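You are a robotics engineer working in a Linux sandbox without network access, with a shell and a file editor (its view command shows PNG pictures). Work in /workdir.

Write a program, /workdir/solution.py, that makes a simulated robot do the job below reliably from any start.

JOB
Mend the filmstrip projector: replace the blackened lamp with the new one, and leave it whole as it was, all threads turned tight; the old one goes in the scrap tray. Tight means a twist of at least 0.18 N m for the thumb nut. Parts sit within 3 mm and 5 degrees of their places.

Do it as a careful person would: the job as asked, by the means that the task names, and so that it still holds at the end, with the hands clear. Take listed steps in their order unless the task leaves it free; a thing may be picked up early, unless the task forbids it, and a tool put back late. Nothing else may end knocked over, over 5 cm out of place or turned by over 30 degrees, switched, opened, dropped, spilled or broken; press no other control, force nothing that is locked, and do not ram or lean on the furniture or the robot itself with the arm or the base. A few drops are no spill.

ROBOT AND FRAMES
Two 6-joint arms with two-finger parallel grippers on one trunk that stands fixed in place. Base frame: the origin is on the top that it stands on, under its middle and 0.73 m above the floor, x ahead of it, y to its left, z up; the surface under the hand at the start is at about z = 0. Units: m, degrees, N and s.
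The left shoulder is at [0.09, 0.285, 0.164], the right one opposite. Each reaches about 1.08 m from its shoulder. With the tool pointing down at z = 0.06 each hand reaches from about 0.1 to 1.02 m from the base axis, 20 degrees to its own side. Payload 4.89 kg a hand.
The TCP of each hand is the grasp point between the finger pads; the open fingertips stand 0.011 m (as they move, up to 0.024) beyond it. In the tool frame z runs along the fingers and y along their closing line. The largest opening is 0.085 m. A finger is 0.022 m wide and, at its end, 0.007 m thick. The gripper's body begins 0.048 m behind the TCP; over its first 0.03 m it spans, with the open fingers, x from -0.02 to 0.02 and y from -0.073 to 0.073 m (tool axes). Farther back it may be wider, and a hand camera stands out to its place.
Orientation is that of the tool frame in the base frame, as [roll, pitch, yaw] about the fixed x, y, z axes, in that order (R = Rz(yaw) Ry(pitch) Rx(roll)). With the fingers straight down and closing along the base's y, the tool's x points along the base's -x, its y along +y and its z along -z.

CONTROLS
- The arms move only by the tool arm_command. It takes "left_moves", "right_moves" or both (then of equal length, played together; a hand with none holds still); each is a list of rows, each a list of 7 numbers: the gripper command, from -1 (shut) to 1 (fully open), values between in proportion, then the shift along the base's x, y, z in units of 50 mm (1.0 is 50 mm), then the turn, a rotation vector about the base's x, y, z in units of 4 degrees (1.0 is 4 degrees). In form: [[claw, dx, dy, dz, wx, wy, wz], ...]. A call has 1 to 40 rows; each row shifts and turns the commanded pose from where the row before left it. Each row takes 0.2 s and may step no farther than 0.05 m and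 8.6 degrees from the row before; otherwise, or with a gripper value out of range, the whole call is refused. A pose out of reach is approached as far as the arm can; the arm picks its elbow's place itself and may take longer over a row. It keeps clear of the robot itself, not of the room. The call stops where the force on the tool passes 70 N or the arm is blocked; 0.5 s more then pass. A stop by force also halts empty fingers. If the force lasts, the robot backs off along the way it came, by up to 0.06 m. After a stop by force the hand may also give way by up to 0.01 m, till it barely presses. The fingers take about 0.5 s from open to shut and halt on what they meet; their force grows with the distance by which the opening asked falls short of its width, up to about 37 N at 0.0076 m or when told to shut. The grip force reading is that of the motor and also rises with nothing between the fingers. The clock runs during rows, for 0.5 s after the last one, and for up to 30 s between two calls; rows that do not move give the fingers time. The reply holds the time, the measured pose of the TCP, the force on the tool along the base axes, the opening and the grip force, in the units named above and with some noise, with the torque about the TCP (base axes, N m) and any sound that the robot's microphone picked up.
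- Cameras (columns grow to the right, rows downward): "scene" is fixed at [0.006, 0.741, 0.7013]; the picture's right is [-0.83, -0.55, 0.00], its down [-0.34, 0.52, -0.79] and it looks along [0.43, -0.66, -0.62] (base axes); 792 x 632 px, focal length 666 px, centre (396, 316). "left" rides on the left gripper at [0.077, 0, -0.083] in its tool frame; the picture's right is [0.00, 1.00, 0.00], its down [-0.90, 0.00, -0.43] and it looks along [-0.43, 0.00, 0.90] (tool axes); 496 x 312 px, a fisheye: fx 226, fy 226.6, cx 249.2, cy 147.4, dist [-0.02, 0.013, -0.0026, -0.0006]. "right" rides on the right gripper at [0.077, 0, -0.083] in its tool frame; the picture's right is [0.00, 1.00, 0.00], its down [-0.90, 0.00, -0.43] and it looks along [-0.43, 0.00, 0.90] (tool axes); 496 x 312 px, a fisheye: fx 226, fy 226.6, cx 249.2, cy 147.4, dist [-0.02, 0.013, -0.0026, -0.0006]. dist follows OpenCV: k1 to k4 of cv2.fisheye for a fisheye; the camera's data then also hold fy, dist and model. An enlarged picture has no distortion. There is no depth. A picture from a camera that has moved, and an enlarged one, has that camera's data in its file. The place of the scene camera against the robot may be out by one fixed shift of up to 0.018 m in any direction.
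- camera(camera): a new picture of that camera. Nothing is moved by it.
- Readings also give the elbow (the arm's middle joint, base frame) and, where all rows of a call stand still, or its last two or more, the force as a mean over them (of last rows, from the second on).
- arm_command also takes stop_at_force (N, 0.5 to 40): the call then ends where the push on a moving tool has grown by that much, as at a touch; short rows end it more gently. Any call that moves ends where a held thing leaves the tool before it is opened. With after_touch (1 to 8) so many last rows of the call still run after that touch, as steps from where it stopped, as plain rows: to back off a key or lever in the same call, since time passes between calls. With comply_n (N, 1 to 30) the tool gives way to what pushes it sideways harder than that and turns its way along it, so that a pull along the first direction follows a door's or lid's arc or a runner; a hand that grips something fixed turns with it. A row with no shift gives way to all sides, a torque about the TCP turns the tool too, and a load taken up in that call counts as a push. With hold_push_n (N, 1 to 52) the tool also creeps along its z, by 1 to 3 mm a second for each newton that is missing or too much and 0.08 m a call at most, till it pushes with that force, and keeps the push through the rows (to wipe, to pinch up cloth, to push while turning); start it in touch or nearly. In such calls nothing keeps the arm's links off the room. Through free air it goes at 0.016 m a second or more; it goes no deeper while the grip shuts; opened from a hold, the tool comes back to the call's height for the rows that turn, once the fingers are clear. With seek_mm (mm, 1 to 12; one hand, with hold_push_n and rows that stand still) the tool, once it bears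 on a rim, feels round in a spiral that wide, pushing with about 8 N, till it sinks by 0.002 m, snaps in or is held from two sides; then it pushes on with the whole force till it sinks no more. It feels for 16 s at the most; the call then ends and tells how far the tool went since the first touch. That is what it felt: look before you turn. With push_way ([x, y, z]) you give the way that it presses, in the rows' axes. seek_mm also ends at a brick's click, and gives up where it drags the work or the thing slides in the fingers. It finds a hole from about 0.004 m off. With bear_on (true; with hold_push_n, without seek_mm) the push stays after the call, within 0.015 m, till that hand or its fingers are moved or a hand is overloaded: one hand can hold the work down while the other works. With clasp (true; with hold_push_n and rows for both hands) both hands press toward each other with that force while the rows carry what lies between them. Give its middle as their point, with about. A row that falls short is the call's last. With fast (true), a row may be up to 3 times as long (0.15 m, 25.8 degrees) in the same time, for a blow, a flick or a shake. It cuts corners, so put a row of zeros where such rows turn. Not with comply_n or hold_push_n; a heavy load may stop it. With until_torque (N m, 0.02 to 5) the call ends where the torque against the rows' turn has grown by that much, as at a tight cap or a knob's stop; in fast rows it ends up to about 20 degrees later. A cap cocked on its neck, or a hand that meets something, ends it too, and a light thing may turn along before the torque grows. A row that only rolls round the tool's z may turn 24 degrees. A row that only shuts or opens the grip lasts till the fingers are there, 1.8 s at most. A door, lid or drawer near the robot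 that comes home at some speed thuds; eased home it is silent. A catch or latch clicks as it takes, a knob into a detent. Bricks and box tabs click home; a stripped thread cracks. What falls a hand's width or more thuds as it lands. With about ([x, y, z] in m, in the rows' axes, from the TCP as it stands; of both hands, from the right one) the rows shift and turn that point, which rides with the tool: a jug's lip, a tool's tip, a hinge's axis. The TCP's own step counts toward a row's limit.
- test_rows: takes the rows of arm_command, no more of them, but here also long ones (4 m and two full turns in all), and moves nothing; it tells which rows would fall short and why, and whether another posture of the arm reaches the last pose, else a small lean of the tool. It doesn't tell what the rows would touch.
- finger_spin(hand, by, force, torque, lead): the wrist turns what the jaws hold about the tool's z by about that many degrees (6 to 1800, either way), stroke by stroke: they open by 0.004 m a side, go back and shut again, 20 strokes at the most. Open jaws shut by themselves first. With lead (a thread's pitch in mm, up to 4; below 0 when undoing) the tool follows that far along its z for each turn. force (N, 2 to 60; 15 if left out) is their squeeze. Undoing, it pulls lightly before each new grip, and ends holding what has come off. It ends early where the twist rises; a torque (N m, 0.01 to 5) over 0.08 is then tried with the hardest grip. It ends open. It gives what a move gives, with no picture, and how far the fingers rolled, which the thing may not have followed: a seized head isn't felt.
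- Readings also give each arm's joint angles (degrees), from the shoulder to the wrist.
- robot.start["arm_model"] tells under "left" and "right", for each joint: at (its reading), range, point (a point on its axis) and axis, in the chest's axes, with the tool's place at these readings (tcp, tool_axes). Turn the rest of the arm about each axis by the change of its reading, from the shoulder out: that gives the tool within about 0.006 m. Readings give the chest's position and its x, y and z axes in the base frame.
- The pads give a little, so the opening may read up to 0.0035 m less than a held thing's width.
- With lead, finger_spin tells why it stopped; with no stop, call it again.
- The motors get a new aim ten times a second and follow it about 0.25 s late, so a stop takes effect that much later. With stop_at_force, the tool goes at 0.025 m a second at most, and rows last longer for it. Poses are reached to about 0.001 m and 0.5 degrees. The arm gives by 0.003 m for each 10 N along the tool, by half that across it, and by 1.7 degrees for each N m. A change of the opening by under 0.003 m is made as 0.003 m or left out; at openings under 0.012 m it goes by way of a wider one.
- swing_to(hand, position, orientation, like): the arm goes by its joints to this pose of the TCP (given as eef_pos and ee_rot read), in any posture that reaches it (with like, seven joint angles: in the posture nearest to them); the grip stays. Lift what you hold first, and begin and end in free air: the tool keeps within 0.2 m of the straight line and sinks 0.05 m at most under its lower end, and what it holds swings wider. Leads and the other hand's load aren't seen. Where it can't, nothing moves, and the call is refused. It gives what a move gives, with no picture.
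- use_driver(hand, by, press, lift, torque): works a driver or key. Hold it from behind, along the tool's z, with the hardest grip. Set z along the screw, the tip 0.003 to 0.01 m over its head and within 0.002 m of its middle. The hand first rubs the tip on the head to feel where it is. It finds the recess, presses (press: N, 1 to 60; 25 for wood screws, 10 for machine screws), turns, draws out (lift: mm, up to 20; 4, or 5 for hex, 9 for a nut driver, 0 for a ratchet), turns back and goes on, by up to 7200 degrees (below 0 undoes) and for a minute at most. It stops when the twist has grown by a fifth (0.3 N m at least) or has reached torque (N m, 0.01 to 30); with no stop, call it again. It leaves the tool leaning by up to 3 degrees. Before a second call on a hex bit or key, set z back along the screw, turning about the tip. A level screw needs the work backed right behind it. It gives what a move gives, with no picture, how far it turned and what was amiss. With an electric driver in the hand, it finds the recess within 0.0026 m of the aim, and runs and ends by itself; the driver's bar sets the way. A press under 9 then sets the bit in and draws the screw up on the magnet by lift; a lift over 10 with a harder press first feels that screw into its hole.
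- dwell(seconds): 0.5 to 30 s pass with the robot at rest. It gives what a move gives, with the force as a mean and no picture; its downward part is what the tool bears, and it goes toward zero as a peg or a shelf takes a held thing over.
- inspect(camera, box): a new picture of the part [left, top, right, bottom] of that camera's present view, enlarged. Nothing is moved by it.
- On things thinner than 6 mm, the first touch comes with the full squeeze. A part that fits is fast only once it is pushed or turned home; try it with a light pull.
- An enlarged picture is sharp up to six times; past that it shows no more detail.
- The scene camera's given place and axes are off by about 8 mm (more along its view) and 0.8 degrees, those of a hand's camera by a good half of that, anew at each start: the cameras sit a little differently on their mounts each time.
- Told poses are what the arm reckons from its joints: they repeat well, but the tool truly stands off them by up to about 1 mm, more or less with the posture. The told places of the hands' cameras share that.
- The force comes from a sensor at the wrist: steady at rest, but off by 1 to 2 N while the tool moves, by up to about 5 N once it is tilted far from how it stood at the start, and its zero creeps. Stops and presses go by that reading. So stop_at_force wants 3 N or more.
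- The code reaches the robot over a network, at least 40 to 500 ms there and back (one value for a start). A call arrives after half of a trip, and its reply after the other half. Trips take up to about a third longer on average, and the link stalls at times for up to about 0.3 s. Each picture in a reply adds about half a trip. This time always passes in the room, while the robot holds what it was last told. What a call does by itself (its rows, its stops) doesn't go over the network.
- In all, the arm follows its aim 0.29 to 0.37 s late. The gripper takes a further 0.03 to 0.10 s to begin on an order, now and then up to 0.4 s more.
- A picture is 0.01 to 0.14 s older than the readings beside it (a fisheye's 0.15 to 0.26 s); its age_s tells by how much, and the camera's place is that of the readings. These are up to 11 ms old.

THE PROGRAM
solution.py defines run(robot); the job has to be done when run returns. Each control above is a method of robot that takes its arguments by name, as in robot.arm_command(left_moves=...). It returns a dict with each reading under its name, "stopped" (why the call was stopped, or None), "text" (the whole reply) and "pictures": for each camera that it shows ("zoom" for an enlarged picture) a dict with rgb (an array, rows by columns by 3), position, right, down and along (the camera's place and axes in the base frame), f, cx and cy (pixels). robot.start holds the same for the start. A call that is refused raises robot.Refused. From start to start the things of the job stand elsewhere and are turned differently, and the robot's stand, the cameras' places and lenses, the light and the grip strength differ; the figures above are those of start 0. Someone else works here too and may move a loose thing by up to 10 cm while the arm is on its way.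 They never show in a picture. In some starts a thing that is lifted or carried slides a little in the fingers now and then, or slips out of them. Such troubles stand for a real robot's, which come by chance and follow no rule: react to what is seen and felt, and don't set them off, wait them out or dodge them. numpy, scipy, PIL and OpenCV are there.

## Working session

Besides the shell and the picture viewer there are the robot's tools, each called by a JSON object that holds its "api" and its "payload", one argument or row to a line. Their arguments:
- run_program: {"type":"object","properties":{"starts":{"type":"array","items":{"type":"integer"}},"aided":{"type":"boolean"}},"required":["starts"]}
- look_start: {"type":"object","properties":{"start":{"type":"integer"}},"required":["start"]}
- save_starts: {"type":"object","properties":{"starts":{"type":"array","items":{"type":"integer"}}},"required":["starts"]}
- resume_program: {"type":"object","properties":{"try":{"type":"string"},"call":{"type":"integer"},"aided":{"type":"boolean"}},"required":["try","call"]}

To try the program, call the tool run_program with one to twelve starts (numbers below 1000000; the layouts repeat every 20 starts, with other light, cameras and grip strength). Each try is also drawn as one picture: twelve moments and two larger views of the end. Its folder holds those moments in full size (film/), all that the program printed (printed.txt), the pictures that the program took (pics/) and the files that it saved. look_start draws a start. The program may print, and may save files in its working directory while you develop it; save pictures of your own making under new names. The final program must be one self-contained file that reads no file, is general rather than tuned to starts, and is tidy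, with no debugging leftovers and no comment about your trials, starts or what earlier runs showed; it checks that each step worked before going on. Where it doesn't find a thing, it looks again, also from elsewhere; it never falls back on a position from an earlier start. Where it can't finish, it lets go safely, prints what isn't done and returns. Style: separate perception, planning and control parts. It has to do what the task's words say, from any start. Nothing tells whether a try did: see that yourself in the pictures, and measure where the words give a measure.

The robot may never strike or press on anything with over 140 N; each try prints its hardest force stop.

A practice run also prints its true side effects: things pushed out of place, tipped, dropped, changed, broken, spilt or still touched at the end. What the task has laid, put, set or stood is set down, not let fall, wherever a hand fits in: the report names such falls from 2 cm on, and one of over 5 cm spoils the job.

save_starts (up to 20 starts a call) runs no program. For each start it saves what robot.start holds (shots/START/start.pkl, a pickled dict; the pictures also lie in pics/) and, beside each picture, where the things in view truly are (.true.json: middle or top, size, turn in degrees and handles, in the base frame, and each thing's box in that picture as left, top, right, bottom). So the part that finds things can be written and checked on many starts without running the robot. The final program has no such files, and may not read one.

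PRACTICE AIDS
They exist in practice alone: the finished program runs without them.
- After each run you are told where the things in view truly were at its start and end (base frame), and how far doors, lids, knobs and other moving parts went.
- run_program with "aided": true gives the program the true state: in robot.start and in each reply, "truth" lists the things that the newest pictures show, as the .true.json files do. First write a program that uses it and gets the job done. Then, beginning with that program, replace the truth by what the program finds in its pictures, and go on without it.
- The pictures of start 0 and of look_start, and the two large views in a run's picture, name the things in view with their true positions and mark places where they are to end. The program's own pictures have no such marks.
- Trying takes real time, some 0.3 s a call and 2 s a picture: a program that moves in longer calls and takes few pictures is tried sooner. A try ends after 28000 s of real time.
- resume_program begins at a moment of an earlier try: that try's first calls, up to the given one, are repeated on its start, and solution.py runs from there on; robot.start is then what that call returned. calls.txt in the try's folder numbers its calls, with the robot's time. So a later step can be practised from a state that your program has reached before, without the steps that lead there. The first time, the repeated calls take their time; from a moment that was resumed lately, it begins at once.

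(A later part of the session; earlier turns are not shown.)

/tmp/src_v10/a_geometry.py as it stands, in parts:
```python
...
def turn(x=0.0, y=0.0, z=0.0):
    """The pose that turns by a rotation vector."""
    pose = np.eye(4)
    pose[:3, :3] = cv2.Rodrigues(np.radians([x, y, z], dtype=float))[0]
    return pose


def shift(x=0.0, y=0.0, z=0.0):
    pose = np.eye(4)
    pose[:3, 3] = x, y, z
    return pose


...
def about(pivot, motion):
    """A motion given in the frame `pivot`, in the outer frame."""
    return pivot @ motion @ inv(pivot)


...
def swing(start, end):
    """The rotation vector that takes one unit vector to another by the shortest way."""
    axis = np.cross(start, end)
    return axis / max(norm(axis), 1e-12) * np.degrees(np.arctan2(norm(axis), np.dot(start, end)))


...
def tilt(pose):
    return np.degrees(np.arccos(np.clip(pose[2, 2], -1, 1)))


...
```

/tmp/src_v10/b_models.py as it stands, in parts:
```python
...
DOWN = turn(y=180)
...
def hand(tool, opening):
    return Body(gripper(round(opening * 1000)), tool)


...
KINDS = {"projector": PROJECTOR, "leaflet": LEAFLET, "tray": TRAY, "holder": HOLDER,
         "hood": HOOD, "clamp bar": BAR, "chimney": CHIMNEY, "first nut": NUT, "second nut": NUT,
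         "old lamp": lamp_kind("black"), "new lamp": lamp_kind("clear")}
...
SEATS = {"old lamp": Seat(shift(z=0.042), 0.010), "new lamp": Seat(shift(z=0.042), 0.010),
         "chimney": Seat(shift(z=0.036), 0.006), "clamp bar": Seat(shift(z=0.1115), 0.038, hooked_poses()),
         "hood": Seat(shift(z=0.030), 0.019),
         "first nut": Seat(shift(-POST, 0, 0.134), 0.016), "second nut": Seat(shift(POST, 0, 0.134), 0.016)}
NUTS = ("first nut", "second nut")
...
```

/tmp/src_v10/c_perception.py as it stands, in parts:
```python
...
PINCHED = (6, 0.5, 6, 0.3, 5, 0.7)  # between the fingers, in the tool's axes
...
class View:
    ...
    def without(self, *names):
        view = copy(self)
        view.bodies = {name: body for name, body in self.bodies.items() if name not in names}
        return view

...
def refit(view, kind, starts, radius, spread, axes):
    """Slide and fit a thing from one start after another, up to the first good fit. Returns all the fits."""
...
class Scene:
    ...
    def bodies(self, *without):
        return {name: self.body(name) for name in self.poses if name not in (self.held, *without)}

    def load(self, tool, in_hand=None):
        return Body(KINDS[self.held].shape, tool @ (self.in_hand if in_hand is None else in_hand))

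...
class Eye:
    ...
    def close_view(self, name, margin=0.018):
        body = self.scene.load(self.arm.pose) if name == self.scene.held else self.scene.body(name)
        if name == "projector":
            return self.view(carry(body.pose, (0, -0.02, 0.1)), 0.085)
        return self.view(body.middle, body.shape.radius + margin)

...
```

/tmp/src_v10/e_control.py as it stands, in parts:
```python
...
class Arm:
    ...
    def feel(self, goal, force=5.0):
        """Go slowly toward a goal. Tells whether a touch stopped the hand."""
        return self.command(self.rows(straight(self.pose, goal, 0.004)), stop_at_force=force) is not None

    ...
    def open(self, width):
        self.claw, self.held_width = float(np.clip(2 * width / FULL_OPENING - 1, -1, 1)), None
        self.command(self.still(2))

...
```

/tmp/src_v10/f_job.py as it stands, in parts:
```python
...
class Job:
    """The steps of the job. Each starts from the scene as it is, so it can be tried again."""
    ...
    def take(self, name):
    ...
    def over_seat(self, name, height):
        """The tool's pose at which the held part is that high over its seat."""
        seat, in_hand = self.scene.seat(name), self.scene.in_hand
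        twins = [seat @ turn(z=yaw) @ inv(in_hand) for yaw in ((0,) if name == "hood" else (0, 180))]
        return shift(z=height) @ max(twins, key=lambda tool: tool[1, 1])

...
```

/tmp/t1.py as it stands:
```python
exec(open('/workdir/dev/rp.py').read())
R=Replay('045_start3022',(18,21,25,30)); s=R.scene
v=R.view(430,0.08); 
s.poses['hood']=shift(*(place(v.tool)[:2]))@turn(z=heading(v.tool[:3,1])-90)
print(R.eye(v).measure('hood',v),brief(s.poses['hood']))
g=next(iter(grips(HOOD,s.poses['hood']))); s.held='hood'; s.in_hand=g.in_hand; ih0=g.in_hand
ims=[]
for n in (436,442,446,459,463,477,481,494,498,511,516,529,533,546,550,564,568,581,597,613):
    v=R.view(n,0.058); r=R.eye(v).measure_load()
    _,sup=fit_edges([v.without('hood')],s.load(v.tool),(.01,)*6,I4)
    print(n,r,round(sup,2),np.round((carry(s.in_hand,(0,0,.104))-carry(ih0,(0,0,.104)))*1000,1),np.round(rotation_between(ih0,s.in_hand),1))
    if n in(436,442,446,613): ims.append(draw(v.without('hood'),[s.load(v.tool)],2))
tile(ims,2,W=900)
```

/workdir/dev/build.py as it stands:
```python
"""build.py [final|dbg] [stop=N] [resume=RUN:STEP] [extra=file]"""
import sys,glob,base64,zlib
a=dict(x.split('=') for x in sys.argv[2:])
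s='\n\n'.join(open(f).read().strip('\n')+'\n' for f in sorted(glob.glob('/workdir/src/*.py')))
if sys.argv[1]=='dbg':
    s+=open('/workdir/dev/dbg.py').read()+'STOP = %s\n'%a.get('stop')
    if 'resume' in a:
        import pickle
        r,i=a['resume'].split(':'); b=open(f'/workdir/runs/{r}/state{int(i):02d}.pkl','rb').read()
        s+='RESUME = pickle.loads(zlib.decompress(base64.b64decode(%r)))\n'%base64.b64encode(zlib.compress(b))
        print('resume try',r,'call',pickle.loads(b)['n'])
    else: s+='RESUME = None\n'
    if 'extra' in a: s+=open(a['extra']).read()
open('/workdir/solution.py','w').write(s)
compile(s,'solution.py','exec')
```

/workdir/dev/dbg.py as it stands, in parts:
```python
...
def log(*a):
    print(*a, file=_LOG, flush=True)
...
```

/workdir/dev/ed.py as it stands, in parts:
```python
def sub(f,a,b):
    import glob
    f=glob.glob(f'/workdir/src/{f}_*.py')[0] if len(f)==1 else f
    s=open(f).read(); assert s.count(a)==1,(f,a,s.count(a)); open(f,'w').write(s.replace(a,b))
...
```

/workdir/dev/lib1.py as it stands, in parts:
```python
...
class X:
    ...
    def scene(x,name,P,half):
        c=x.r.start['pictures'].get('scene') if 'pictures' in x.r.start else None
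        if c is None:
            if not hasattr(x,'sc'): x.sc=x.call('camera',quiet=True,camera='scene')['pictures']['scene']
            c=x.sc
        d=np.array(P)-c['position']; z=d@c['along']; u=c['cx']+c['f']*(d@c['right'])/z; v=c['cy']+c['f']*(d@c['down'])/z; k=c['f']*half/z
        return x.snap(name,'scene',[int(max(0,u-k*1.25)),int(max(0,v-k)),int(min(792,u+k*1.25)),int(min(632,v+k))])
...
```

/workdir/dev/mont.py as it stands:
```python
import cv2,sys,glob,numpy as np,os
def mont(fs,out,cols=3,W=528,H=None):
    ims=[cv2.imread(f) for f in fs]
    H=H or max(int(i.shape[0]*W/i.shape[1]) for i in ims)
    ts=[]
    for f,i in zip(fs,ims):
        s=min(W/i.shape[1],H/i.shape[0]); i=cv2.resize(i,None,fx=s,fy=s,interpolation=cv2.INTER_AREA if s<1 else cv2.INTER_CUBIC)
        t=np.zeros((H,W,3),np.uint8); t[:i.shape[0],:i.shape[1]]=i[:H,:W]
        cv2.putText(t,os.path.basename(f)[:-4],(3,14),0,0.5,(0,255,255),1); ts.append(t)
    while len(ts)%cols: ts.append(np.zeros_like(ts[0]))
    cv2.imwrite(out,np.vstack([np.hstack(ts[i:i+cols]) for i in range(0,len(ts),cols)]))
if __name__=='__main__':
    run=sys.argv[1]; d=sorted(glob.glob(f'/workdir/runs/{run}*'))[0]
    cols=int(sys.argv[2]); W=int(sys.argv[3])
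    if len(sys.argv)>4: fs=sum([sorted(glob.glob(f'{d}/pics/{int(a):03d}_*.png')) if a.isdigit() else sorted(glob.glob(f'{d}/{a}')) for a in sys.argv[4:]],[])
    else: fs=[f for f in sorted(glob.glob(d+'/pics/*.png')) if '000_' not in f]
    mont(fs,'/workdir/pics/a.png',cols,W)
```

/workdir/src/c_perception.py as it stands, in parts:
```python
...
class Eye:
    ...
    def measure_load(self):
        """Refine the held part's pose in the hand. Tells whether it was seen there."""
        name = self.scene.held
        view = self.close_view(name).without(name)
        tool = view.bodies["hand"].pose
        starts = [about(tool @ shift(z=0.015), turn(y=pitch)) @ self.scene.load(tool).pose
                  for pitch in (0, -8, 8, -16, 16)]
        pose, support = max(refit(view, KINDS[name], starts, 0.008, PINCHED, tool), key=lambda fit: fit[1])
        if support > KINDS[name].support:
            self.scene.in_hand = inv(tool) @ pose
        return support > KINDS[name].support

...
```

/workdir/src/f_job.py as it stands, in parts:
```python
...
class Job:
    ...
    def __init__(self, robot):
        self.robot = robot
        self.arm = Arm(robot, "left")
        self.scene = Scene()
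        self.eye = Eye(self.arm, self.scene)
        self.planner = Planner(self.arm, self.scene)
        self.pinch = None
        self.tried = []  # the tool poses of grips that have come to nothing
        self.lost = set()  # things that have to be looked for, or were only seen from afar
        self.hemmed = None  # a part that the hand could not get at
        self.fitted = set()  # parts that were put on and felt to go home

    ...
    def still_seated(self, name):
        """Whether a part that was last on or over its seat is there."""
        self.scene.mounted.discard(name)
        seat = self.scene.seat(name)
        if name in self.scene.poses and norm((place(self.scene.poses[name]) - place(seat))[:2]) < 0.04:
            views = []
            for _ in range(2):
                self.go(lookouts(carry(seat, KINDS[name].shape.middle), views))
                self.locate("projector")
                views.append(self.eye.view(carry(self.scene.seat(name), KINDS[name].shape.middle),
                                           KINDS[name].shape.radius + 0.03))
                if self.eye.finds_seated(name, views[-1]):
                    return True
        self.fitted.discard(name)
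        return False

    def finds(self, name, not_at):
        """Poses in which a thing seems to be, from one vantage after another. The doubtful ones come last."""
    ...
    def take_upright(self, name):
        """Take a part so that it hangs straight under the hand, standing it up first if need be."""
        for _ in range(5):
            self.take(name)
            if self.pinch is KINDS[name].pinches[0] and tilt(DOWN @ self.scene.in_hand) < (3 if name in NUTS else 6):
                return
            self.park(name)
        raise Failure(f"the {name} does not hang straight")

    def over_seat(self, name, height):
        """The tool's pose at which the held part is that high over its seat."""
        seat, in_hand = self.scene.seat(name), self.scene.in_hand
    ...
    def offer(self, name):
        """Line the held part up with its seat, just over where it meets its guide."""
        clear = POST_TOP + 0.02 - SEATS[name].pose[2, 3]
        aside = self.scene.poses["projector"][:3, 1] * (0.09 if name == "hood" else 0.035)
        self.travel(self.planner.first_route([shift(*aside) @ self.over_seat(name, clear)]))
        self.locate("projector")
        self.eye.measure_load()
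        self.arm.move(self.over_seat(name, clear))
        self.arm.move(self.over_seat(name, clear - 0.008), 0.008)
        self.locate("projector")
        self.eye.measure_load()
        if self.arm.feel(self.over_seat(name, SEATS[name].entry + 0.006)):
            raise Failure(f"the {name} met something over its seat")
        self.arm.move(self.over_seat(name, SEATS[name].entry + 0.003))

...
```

```bash
cd /workdir; cat dev/ed.py; python - <<'E'
exec(open('dev/ed.py').read())
sub('c','''        """Refine the held part's pose in the hand. Tells whether it was seen there."""
        name = self.scene.held
        view = self.close_view(name).without(name)
        tool = view.bodies["hand"].pose
        starts = [about(tool @ shift(z=0.015), turn(y=pitch)) @ self.scene.load(tool).pose
                  for pitch in (0, -8, 8, -16, 16)]
        pose, support = max(refit(view, KINDS[name], starts, 0.008, PINCHED, tool), key=lambda fit: fit[1])
''','''        """Refine the held part's pose in the hand, where it may slide and swing. Tells whether it was seen there."""
        name, fits = self.scene.held, []
        view = self.close_view(name).without(name)
        tool = view.bodies["hand"].pose
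        for rank, slid in enumerate((0, 0.005, 0.010)):  # a fit from lower down has to be clearly better
            starts = [tool @ about(shift(z=0.015), turn(y=pitch)) @ shift(z=slid) @ self.scene.in_hand
                      for pitch in (0, -8, 8, -16, 16)]
            fits += [(support - 0.02 * rank, support, pose)
                     for pose, support in refit(view, KINDS[name], starts, 0.008, PINCHED, tool)]
        _, support, pose = max(fits, key=lambda fit: fit[0])
''')
sub('f','''        self.pinch = None
''','''        self.pinch = None
        self.offers = 0  # how often the held part has been lowered toward its seat
''')
sub('f','''        self.fitted.discard(name)
        self.tried.clear()
''','''        self.fitted.discard(name)
        self.tried.clear()
        self.offers = 0
''')
sub('f','''        """Take a part so that it hangs straight under the hand, standing it up first if need be."""
        for _ in range(5):
            self.take(name)
            if self.pinch is KINDS[name].pinches[0] and tilt(DOWN @ self.scene.in_hand) < (3 if name in NUTS else 6):
                return
''','''        """Take a part so that it hangs straight under the hand, standing it up first if need be.

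        One that has twice failed to go on is set down and taken anew.
        """
        for _ in range(5):
            self.take(name)
            upright = tilt(DOWN @ self.scene.in_hand) < (3 if name in NUTS else 6)
            if upright and self.pinch is KINDS[name].pinches[0] and self.offers < 2:
                return
''')
sub('f','''        if self.arm.feel(self.over_seat(name, SEATS[name].entry + 0.006)):
''','''        self.offers += 1
        if self.arm.feel(self.over_seat(name, SEATS[name].entry + 0.006)):
''')
E
python /tmp/t1.py | tail -21; cat runs/045_start3021/printed.txt; ls runs/045_start3021/pics | grep png | sed 's/.png//; s/_zoom/z/; s/_left/L/' | tr '\n' ' ' | fold -w 200
```

```text
def sub(f,a,b):
    import glob
    f=glob.glob(f'/workdir/src/{f}_*.py')[0] if len(f)==1 else f
    s=open(f).read(); assert s.count(a)==1,(f,a,s.count(a)); open(f,'w').write(s.replace(a,b))
def between(f,a,b,new):
    import glob
    f=glob.glob(f'/workdir/src/{f}_*.py')[0] if len(f)==1 else f
    s=open(f).read(); assert s.count(a)==1,(f,a,s.count(a)); i=s.index(a); j=s.index(b,i+1) if b else len(s)
    open(f,'w').write(s[:i]+new+s[j:])
True (384.0 407.8 0.2) yaw -0.3 tilt 0.0
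436 True 0.85 [ 0.2 -0.1  0.6] [-0.1 -0.1  0.2]
442 True 0.85 [ 0.3 -0.1  6.9] [-0.1  0.2  0.1]
446 True 0.84 [ 0.3 -0.1  6.8] [-0.1  0.1  0.1]
459 True 0.86 [ 0.3 -0.1  6.8] [-0.1  0.5  0.1]
463 True 0.84 [ 0.3 -0.1  6.7] [-0.1  0.5  0.2]
477 True 0.85 [ 0.3 -0.1  6.8] [-0.1  0.7  0.1]
481 True 0.83 [ 0.3 -0.1  6.7] [-0.1  0.7  0.1]
494 True 0.86 [ 0.2 -0.1  6.8] [-0.1  0.9  0.1]
498 True 0.83 [ 0.2 -0.1  6.8] [-0.1  0.9  0.2]
511 True 0.84 [ 0.2 -0.2  6.7] [-0.1  1.3  0.1]
516 True 0.84 [ 0.1 -0.1  6.8] [-0.1  1.3  0.2]
529 True 0.84 [ 0.1 -0.1  6.7] [-0.1  1.6  0.2]
533 True 0.84 [ 0.1 -0.1  6.7] [-0.1  1.6  0.2]
546 True 0.84 [ 0.1 -0.1  6.5] [-0.2  1.9  0.2]
550 True 0.83 [ 0.1 -0.1  6.6] [-0.1  1.9  0.1]
564 True 0.84 [ 0.1 -0.1  6.5] [-0.2  2.3  0.1]
568 True 0.83 [ 0.  -0.1  6.6] [-0.1  2.3  0.1]
581 True 0.88 [-0.1 -0.1  6.6] [-0.2  2.5  0.1]
597 True 0.88 [-0.4 -0.1  9. ] [-0.2  1.6  0.1]
613 True 0.87 [-1.2 -0.1 11.9] [-0.2  4.1  0.1]
Trying to fit the hood: the part slipped out of the fingers.
Trying to fit the hood: the hood met something over its seat.
The lamp is replaced and the projector is whole again.
000L 000_right 000_scene 007L 008z 010z 011z 012z 014z 015z 019L 020z 024L 025z 029z 033z 037z 041z 045L 046z 049L 050z 054L 055z 059z 060z 064z 065z 069L 072L 076L 081L 083z 089z 096L 098z 104z 109L 
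110z 111z 116z 124z 132z 140z 143L 145z 151z 155L 156z 157z 162z 170z 180z 183L 185z 190z 194L 195z 196z 202z 205L 207z 212z 216L 217z 218z 224z 227L 229z 234z 238L 239z 240z 241z 247z 250L 252z 257z 
261L 263z 264z 273z 277L 278z 280z 281z 286z 290L 292z 297z 301L 302z 303z 306z 307z 316z 320L 322z 328z 331L 332z 333z 334z 337z 338z 345z 349L 351z 357z 360L 361z 362z 365z 366z 373z 377L 379z 384z 
392z 393L 396L 397z 400z 403z 407L 409z 414z 417L 418z 419z 422z 423z 432z 433L 434z 437L 439z 440z 443z 444z 451z 456L 458z 463z 466L 467z 468z 471z 472z 479z 483z 486z 489z 492z 497L 499z 504z 507L 
508z 509z 512z 513z 520z 523z 527z 530z 533z 536z 537z 540z 541z 542z 543z 
```

```bash
cd /workdir; python dev/mont.py 045_start3021 4 400 379 384 392 393 397 400 403 409 414 418 419 422 423 440 443 444; python - <<'E'
import json,glob,numpy as np
for n in (379,384,392,397,400,403,409,414,418,419,422,423,439,440,443,444,451):
    j=json.load(open(glob.glob(f'runs/045_start3021/pics/{n}_*.json')[0])); print(n,np.round(j['position'],4),np.round(j['along'],3))
E
```

```text
379 [0.306  0.4088 0.2434] [ 0.436 -0.004 -0.9  ]
384 [0.3068 0.4091 0.2176] [ 0.435 -0.005 -0.9  ]
392 [ 3.256e-01 -2.000e-04  4.638e-01] [ 0.097  0.004 -0.995]
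397 [0.3079 0.3192 0.401 ] [ 0.181 -0.004 -0.984]
400 [0.2712 0.3655 0.2461] [ 0.433 -0.007 -0.901]
403 [0.3487 0.2881 0.2458] [ 0.001  0.429 -0.903]
409 [0.272  0.3776 0.2438] [ 0.428 -0.069 -0.901]
414 [0.2726 0.3767 0.2191] [ 0.422 -0.067 -0.904]
418 [0.2542 0.2118 0.3578] [ 0.428 -0.006 -0.904]
419 [0.2542 0.2118 0.3578] [ 0.428 -0.006 -0.904]
422 [0.2534 0.1217 0.3505] [ 0.429 -0.002 -0.903]
423 [0.2534 0.1217 0.3505] [ 0.429 -0.002 -0.903]
439 [0.2534 0.208  0.3653] [ 0.429  0.013 -0.903]
440 [0.2534 0.208  0.3652] [ 0.429  0.013 -0.903]
443 [0.2533 0.1197 0.3609] [ 0.421  0.006 -0.907]
444 [0.2533 0.1197 0.3609] [ 0.422  0.006 -0.907]
451 [0.2541 0.1204 0.2843] [ 0.426  0.003 -0.905]
```

View /workdir/pics/a.png

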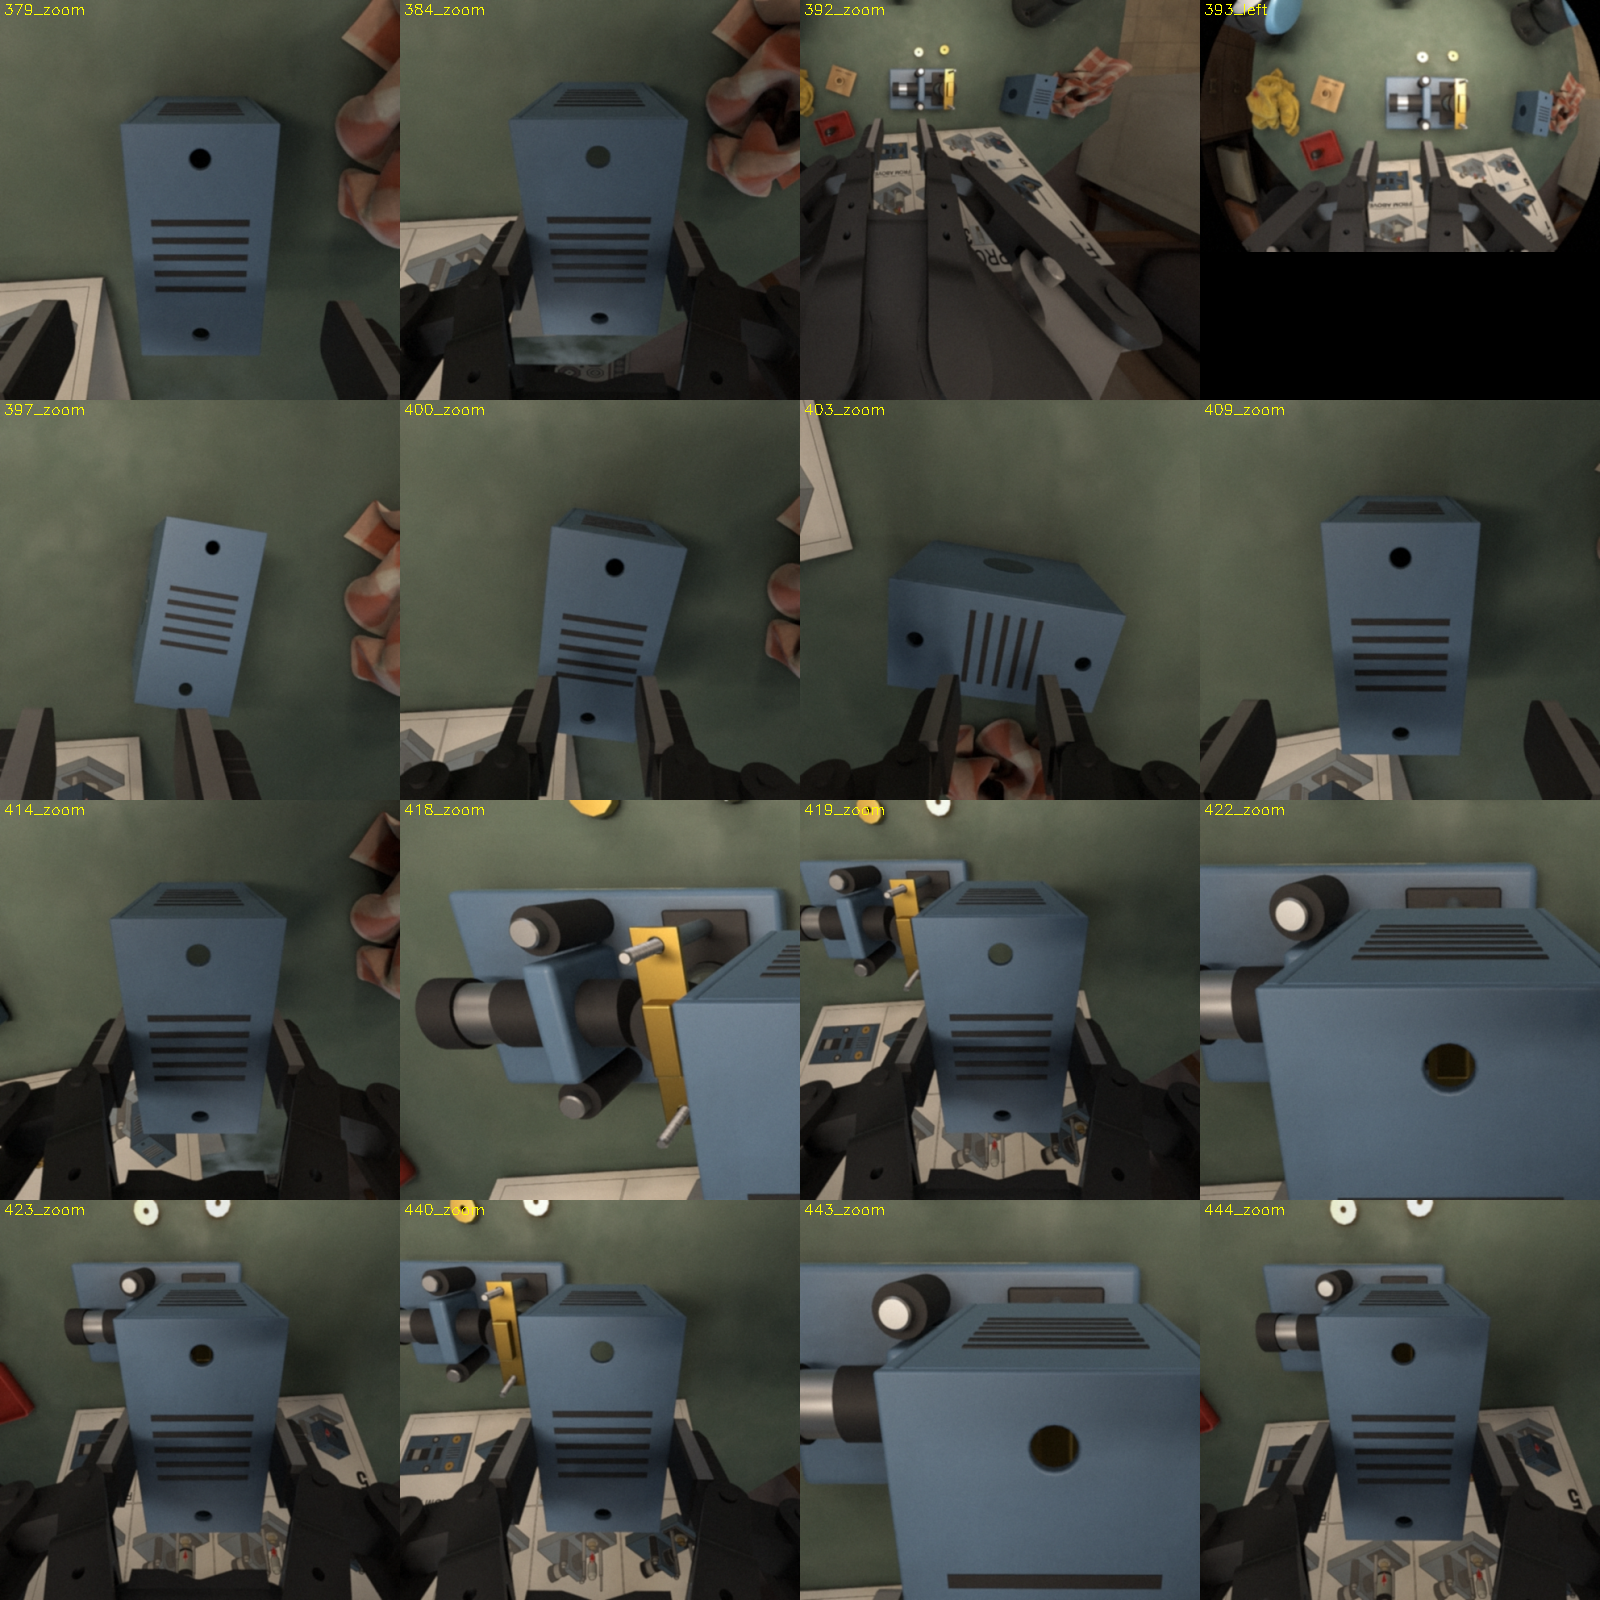

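```bash
cd /workdir; ls runs/044_start3000 | grep state; cat > dev/plan_offers.py <<'E'
_over = Job.over_seat
_MISS = {'n': 0}
_offer = Job.offer
def _doffer(self, name):
    _MISS['on'] = _MISS.get(name, 0) < 2; _MISS[name] = _MISS.get(name, 0) + 1
    log('   offer', name, 'miss on purpose' if _MISS['on'] else '', 'offers', self.offers)
    try: _offer(self, name)
    finally: _MISS['on'] = False
Job.offer = _doffer
def _dover(self, name, height):
    return (shift(x=0.012) if _MISS.get('on') and name == 'hood' else np.eye(4)) @ _over(self, name, height)
Job.over_seat = _dover
E
python dev/build.py dbg resume=044_start3000:14 stop=14 extra=dev/plan_offers.py
```

```text
state00.pkl
state01.pkl
state02.pkl
state03.pkl
state04.pkl
state05.pkl
state06.pkl
state07.pkl
state08.pkl
state09.pkl
state10.pkl
state11.pkl
state12.pkl
state13.pkl
state14.pkl
state15.pkl
state16.pkl
state17.pkl
resume try 044_start3000 call 429
```

{"api": "resume_program", "payload": {
  "try": "044_start3000",
  "call": 429,
  "aided": true
}}

```text
start 3000: the program ran to its end; ended at 1100 s after 82 calls; force stops 0; side effects: none; picture: runs/047_start3000/film.png
truly, at the start (base frame, m): filmstrip projector middle [0.33, 0.065, 0.075], turned -90.0 degrees; lamp hood middle [0.33, 0.12, 0.082], turned -90.0 degrees; new lamp middle [0.183, -0.203, 0.013], turned 166.0 degrees; thumb nut middle [0.288, 0.12, 0.141], turned -90.0 degrees; thumb nut middle [0.372, 0.12, 0.141], turned -90.0 degrees; scrap tray top [0.42, -0.152, 0.004], turned -117.0 degrees; projector leaflet middle [0.556, 0.167, 0.133], turned -94.0 degrees; scrap tray middle [0.42, -0.152, 0.011], turned -117.0 degrees
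truly, at the end (base frame, m): filmstrip projector middle [0.33, 0.065, 0.075], turned -90.0 degrees; lamp chimney middle [0.329, 0.12, 0.074], turned -89.0 degrees; brass clamp bar middle [0.329, 0.12, 0.12], turned -89.0 degrees; lamp hood middle [0.329, 0.12, 0.082], turned -90.0 degrees; thumb nut middle [0.216, 0.057, 0.007], turned -48.0 degrees; thumb nut middle [0.208, 0.136, 0.007], turned 76.0 degrees; blackened lamp middle [0.42, -0.153, 0.035], turned -90.0 degrees; scrap tray top [0.42, -0.152, 0.004], turned -117.0 degrees; projector leaflet middle [0.556, 0.167, 0.133], turned -94.0 degrees; lamp holder middle [0.268, -0.16, 0.011], turned -83.0 degrees; scrap tray middle [0.42, -0.152, 0.011], turned -117.0 degrees
Trying to fit the hood: the hood met something over its seat.
Trying to fit the hood: the hood met something over its seat.
The lamp is replaced and the projector is whole again.
```

```bash
cd /workdir; grep -E "offer|FAIL|load|measure" runs/047_start3000/log.txt | cut -c1-170; cat dev/ev.sh; python dev/build.py dbg; sed -n 140,350p src/d_planning.py
```

```text
   measure 435 hood True sup 0.89 (377.0 407.7 -0.0) yaw 0.5 tilt 0.3 moved [-0.   0.2 -0.1] ERR [-0. -0. -0.] true yaw -90.0 tilt 0 0.2s
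   load 440 hood True sup 0.83 moved [ 0.3 -0.1 -0.5] [-0.1 -0.   0.3] ERR [ 0.5 -0.6  0.2] true yaw -90.0 tilt 0 1.1s
   offer hood miss on purpose offers 0
   measure 444 projector True sup 0.60 (329.2 118.4 -0.1) yaw 0.7 tilt 0.3 moved [ 0.3 -0.7  0.2] ERR [-0.1 -1.2  0.2] true yaw -90.0 tilt 0 0.7s
   load 445 hood True sup 0.80 moved [ 0.1 -0.   0. ] [-0.   0.1  0.1] ERR [-0.3 -0.5 -0.1] true yaw -90.0 tilt 0 1.0s
   measure 448 projector True sup 0.66 (328.5 118.9 -0.1) yaw 0.7 tilt 0.4 moved [-0.7  0.4 -0. ] ERR [-0.6 -0.7  0.2] true yaw -90.0 tilt 0 1.4s
   load 449 hood True sup 0.79 moved [-0.1  0.1  0.1] [-0.  -0.  -0.1] ERR [ 0.4 -0.7  0.3] true yaw -90.0 tilt 0 1.1s
!! FAIL Failure the hood met something over its seat ['install', '_doffer', 'offer']
   measure 454 leaflet True sup 0.72 (457.6 170.1 0.9) yaw -3.9 tilt 26.8 moved [-0.3 -0.3  0. ] ERR [-30.9  -1.5  -0.5] true yaw -94.0 tilt 0 0.1s
   load 456 hood True sup 0.85 moved [ 0.2 -0.   0.2] [ 0.   0.5 -0.2] ERR [ 0.2 -0.4  0.6] true yaw -91.0 tilt 20 0.9s
   offer hood miss on purpose offers 1
   measure 461 projector True sup 0.63 (329.3 118.4 -0.0) yaw 0.7 tilt 0.3 moved [ 0.8 -0.5  0.1] ERR [ 0.2 -1.2  0.3] true yaw -90.0 tilt 0 0.7s
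   load 462 hood True sup 0.80 moved [-1.9 -0.1  3.1] [ 0.1 -1.8 -0.3] ERR [-0.1 -0.7  0.4] true yaw -89.0 tilt 2 0.4s
   measure 465 projector True sup 0.68 (328.4 118.6 -0.0) yaw 0.7 tilt 0.4 moved [-0.9  0.2  0. ] ERR [-0.6 -0.9  0.3] true yaw -90.0 tilt 0 1.5s
   load 466 hood True sup 0.80 moved [-0.2  0.2  0.2] [-0.  -0.  -0.1] ERR [-0.5 -0.8 -0. ] true yaw -90.0 tilt 0 1.0s
!! FAIL Failure the hood met something over its seat ['install', '_doffer', 'offer']
   measure 471 leaflet True sup 0.72 (457.5 170.7 0.9) yaw -4.1 tilt 26.8 moved [-0.1  0.6 -0. ] ERR [-31.   -1.1  -0.5] true yaw -94.0 tilt 0 0.1s
   load 473 hood True sup 0.85 moved [-0.   0.   0.2] [-0.1  0.2 -0. ] ERR [-0.5 -0.4  0.6] true yaw -90.0 tilt 19 1.0s
   load 479 hood True sup 0.85 moved [ 0.2  0.1 -0.3] [-0.1 -0.1  0. ] ERR [ 0.2 -0.   0.4] true yaw -90.0 tilt 0 0.8s
   measure 484 hood True sup 0.90 (368.7 368.2 0.2) yaw 0.3 tilt 0.1 moved [0.  0.1 0.2] ERR [ 0.7 -0.9  0.2] true yaw -90.0 tilt 0 0.2s
   measure 490 hood True sup 0.89 (368.8 368.4 0.2) yaw 0.3 tilt 0.1 moved [0.1 0.1 0.1] ERR [ 0.8 -0.7  0.2] true yaw -90.0 tilt 0 0.2s
   load 495 hood True sup 0.83 moved [ 0.4 -0.2 -0.1] [ 0.2  0.1 -0.1] ERR [0.3 0.1 0.2] true yaw -90.0 tilt 0 0.9s
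   offer hood  offers 0
   measure 499 projector True sup 0.61 (329.5 118.4 -0.0) yaw 0.7 tilt 0.3 moved [ 1.1 -0.2 -0. ] ERR [ 0.3 -1.2  0.2] true yaw -90.0 tilt 0 0.7s
   load 500 hood True sup 0.79 moved [ 0.1 -0.1  0. ] [0.1 0.1 0. ] ERR [ 0.4 -0.6  0.1] true yaw -90.0 tilt 1 0.8s
   measure 503 projector True sup 0.67 (329.1 119.0 -0.1) yaw 0.7 tilt 0.3 moved [-0.3  0.6 -0. ] ERR [-0.1 -0.6  0.2] true yaw -90.0 tilt 0 1.0s
   load 504 hood True sup 0.79 moved [ 0.  -0.1  0. ] [0.1 0.1 0. ] ERR [-0.   0.3  0.6] true yaw -90.0 tilt 0 0.9s
   measure 511 hood True sup 0.87 (328.7 119.4 30.1) yaw 0.5 tilt 0.3 moved [-0.4  0.2  0.2] ERR [-0.2 -0.4  0.1] true yaw -90.0 tilt 0 0.2s
#!/bin/bash
# ev.sh RUN : events only
grep -v '^[0-9]* arm\|^[0-9]* test\|^[0-9]* fin\|   load.*True\|   measure.*True\|slow' $(ls -d /workdir/runs/$1*|head -1)/log.txt | sed -e 's/true yaw //g' -e 's/, /,/g' | cut -c1-${W:-190}
                          key=lambda closing: -closing[1])
        for aside, lean, closing in itertools.product(pinch.asides, (0, 20, -20, 50, 58, -32), closings):
            grip = grip_on(kind, pose, pinch, closing, lean, aside)
            if hand(grip.tool, pinch.width + 0.004).gap(Body(kind.shape, pose)) > 0.001:
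                yield grip


def set_down_poses(kind, in_hand, opening):
    """The turns in which a part so held can be let go of on the table, the most upright first.

    Each comes with the tool's pose for it. A part that is to topple may hang a little over the table.
    """
    for rest in sorted({(side * x, side * y) for x, y in kind.rests + kind.topples for side in (1, -1)}, key=norm):
        tool = kind.resting(rest) @ inv(in_hand)
        rise = max(0.0003 - lowest(tool, opening), 0)
        if tool[2, 2] < -0.45 and rise <= (0.012 if tuple(np.abs(rest)) in kind.topples else 0):
            yield rest, shift(z=rise) @ tool


def tilt_after(kind, grip):
    """The least tilt at which a part can be let go of from a grip."""
    return next((norm(rest) for rest, _ in set_down_poses(kind, grip.in_hand, grip.pinch.width)), np.inf)


def lowest(tool, opening):
    return min(hand(tool, opening).points[:, 2].min(), Body(CAMERA, tool).points[:, 2].min() - 0.004)


def alike(tool, other):
    return norm(place(tool) - place(other)) < 0.03 and norm(rotation_between(tool, other)) < 45


def thinned(spots, distance):
    kept = []
    for spot in spots:
        if apart(spot, kept, distance):
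            kept.append(spot)
            yield spot


class Planner:
    """Chooses grips, places and paths that are within reach and clear of the things."""

    MARGIN = 0.018
    WRIST = 0.065
    ASKEW = 7  # the tilt from which a part on the projector does not count as level

    def __init__(self, arm, scene):
        self.arm, self.scene = arm, scene
        self.chain = Chain(arm.robot.start, arm.side)

    def clearance(self, tool, opening, without=(), loaded=False):
        movers = [hand(tool, opening), Body(CAMERA, tool)] + ([self.scene.load(tool)] if loaded else [])
        gaps = [mover.gap(body) for mover in movers for body in self.scene.bodies(*without).values()]
        return min(*gaps, *(self.scene.table.distance(mover.points).min() for mover in movers))

    def passable(self, tool, opening):
        loaded = self.scene.held is not None
        height = min(lowest(tool, opening), self.scene.load(tool).points[:, 2].min() if loaded else 1)
        return height > 0.3 or height > self.MARGIN and self.clearance(tool, opening, (), loaded) > self.MARGIN

    def reachable(self, path):
        wrists = self.chain.wrists(path, self.arm.joints)
        if wrists is None:
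            return False
        gaps = [wrists[:, 2], *(body.distance(wrists) for body in self.scene.bodies().values())]
        return np.min(gaps) > self.WRIST and self.arm.reaches(path)

    def route(self, goal, opening, then=None):
        """A path up, across and down to the goal, or None. From there `then` can be reached and left again."""
        start, last = self.arm.pose, []
        if then is not None:
            last = [shift(z=rise) @ then for rise in (0, -0.008, 0.03, 0.07, 0)]
            last += [shift(z=rise) @ backed_off(then, 0.07) for rise in (0, 0.07, 0.15)]
        for other_way in (False, True):
            if self.chain.wrists(straight(start, goal, 0.1, other_way)[::-3][::-1] + last, self.arm.joints) is None:
                continue
            for levels in self.levels(goal):
                path = self.arch(goal, opening, other_way, levels)
                if self.reachable(path + last):
                    return path
        return None

    def levels(self, goal):
        """The heights at which the way across may begin and end. A load is carried low if it can be."""
        here = self.arm.pose[2, 3]
        low, high = sorted((here, goal[2, 3]))
        levels = [(max(high - lower, here), high) for lower in (0, 0.08, 0.16)]
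        return dict.fromkeys([(low, low)] + levels if self.scene.held else levels)

    def climb(self, track, opening):
        """The heights along a track for a hand that rises where it has to, and never sinks."""
        heights = [0.0]
        for tool in track:
            heights.append(heights[-1])
            while not self.passable(at_height(tool, max(heights[-1], tool[2, 3])), opening):
                heights[-1] = max(heights[-1], tool[2, 3]) + 0.006
        return np.maximum(heights[1:], [tool[2, 3] for tool in track])

    def arch(self, goal, opening, other_way, levels):
        """The path that goes across between the two levels, and over what is in its way."""
        step = 0.015 if self.scene.held else 0.03
        first, last = at_height(self.arm.pose, levels[0]), at_height(goal, levels[1])
        track = [first, *straight(first, last, step, other_way)]
        heights = np.minimum(self.climb(track, opening), self.climb(track[::-1], opening)[::-1])
        corners = [self.arm.pose, *map(at_height, track, ndimage.maximum_filter1d(heights, 3)), goal]
        return [tool for start, end in zip(corners, corners[1:]) for tool in straight(start, end, 1.2 * step)]

    def first_route(self, goals):
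        for goal in goals:
            path = self.passable(goal, self.arm.opening) and self.route(goal, self.arm.opening)
            if path:
                return path
        raise NoWay("no way leads there")

    def room(self, name, grip):
        """How far the open hand stays from other things on its way to a grip."""
        without = ("projector", *self.scene.mounted) if name in self.scene.mounted else (name,)
        return min(self.clearance(backed_off(grip.tool, back), grip.pinch.opening, without)
                   for back in (0, 0.025, 0.055))

    def approach(self, grip):
        return self.route(backed_off(grip.tool), grip.pinch.opening, then=grip.tool)

    def grip(self, name, tried):
        """A grip on a part and the path to its approach.

        Grips unlike the tool poses already tried come first, and of those the ones that let it be stood up.
        """
        ranked = []
        for order, grip in enumerate(self.options(name)):
            after = tilt_after(KINDS[name], grip)
            room = self.room(name, grip) if after <= 180 and lowest(grip.tool, grip.pinch.width) > 0 else 0
            if room > 0.001:
                ranked.append((sum(alike(grip.tool, tool) for tool in tried), after, room < 0.004, order, grip))
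        for *_, grip in sorted(ranked):
            path = self.approach(grip)
            if path:
                return grip, path
        raise Hemmed(name)

    def leads_on(self, name, pose):
        """Whether a part laid down so could be taken again in a way that brings it nearer to standing."""
        kind = KINDS[name]
        return any(tilt_after(kind, grip) < tilt(pose) - 45 and self.room(name, grip) > 0.015 and self.approach(grip)
                   for grip in grips(kind, pose))

    def options(self, name):
        """The grips on a part; on the projector they come from above, across the line of the posts."""
        kind, pose, across = KINDS[name], self.scene.poses[name], self.scene.poses["projector"][:3, 1]
        if name not in self.scene.mounted:
            return list(grips(kind, pose))
        level = turned(pose, levelling(pose)) if tilt(pose) > self.ASKEW else pose
        plain = [grip_on(kind, level, kind.pinches[0], closing)
                 for closing in sorted((across, -across), key=lambda closing: -closing[1])]
        return [Grip(grip.pinch, pose @ inv(level) @ grip.part, grip.in_hand) for grip in plain]

    def off_the_posts(self):
        """The tool's pose at which the held part has just cleared the posts.

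        A part that hangs askew would wedge, so on the way it comes level about the hole that is on a post.
        """
        tool = self.arm.pose
        part = self.scene.load(tool).pose
        if tilt(part) > self.ASKEW:
            ends = [(-POST, 0, 0), (POST, 0, 0)]
            holes, posts = carry(part, ends), carry(self.scene.poses["projector"], ends)
            pivot = shift(*min(holes, key=lambda hole: norm((posts - hole)[:, :2], axis=1).min()))
            tool = about(pivot, levelling(part)) @ tool
        return shift(z=POST_TOP + 0.008 - self.scene.load(tool).pose[2, 3]) @ tool

    def renewed(self, name, grip):
        """The same grip for a part whose pose has been measured again."""
        return min((option for option in self.options(name) if option.pinch is grip.pinch),
                   key=lambda option: norm(rotation_between(option.tool, grip.tool))
                   + 1000 * norm(place(option.in_hand) - place(grip.in_hand)))

    def spots(self, name):
        """Bare places for the held part, other than where it lay: first those near its place in the layout.

        They keep off the robot's mast and the other arm, and are neither too near this arm nor too far from it.
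        """
        shape, lying = KINDS[name].shape, tilt(self.scene.load(self.arm.pose).pose) > 45
        size = shape.radius if lying else norm(shape.points[:, :2], axis=1).max()
        spots = MAP[::2, ::2][self.scene.table.room[::2, ::2] > size + 0.012]
        spots = spots[norm((spots - self.scene.body(name).middle)[:, :2], axis=1) > 0.04]
        for other, body in self.scene.bodies(*self.scene.mounted).items():
            spots = spots[body.distance(spots + (0, 0, 0.01)) > size + (0.03 if KINDS[other].pinches else 0.022)]
        own, other, mast = (norm((spots - self.chain.points[0] * scale)[:, :2], axis=1) for scale in (1, (1, -1, 1), 0))
        strain = np.max([np.zeros(len(spots)), 0.31 - own, own - 0.63, 0.38 - other, 0.21 - mast], axis=0)
        order = np.argsort(norm(spots - carry(self.scene.poses["projector"], LAYOUT[name]), axis=1) + 5 * strain)
        return list(itertools.islice(thinned(spots[order][strain[order] < 0.05], 0.04), 30))

    def placings(self, pinch, level, spots, leans):
        """The tool's pose `level`, taken to the spots and turned so that there is room round the hand."""
        level = turn(z=heading(self.arm.pose[:3, 1]) - heading(level[:3, 1])) @ level
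        for lean, spot, yaw in itertools.product(leans, spots, (0, -45, 45, -90, 90, -135, 135, 180)):
            tool = shift(*spot) @ turn(y=-lean) @ turn(z=yaw) @ level
            if min(self.clearance(pose, pinch.opening) for pose in (tool, backed_off(tool))) > 0.012:
                yield tool

    def set_down(self, name, pinch, spots, leans):
        """A pose for the held part at one of the spots, and the hand's path to over it."""
        in_hand = self.scene.in_hand
        for rest, level in set_down_poses(KINDS[name], in_hand, pinch.width):
            for tool in itertools.islice(self.placings(pinch, level, spots, leans), 120):
                if norm(rest) == 0 or tuple(np.abs(rest)) in KINDS[name].topples or self.leads_on(name, tool @ in_hand):
                    path = self.route(shift(z=0.025) @ tool, pinch.width, then=tool)
                    if path:
                        return tool @ in_hand, path
        raise Failure(f"there is no free place for the {name}")
```

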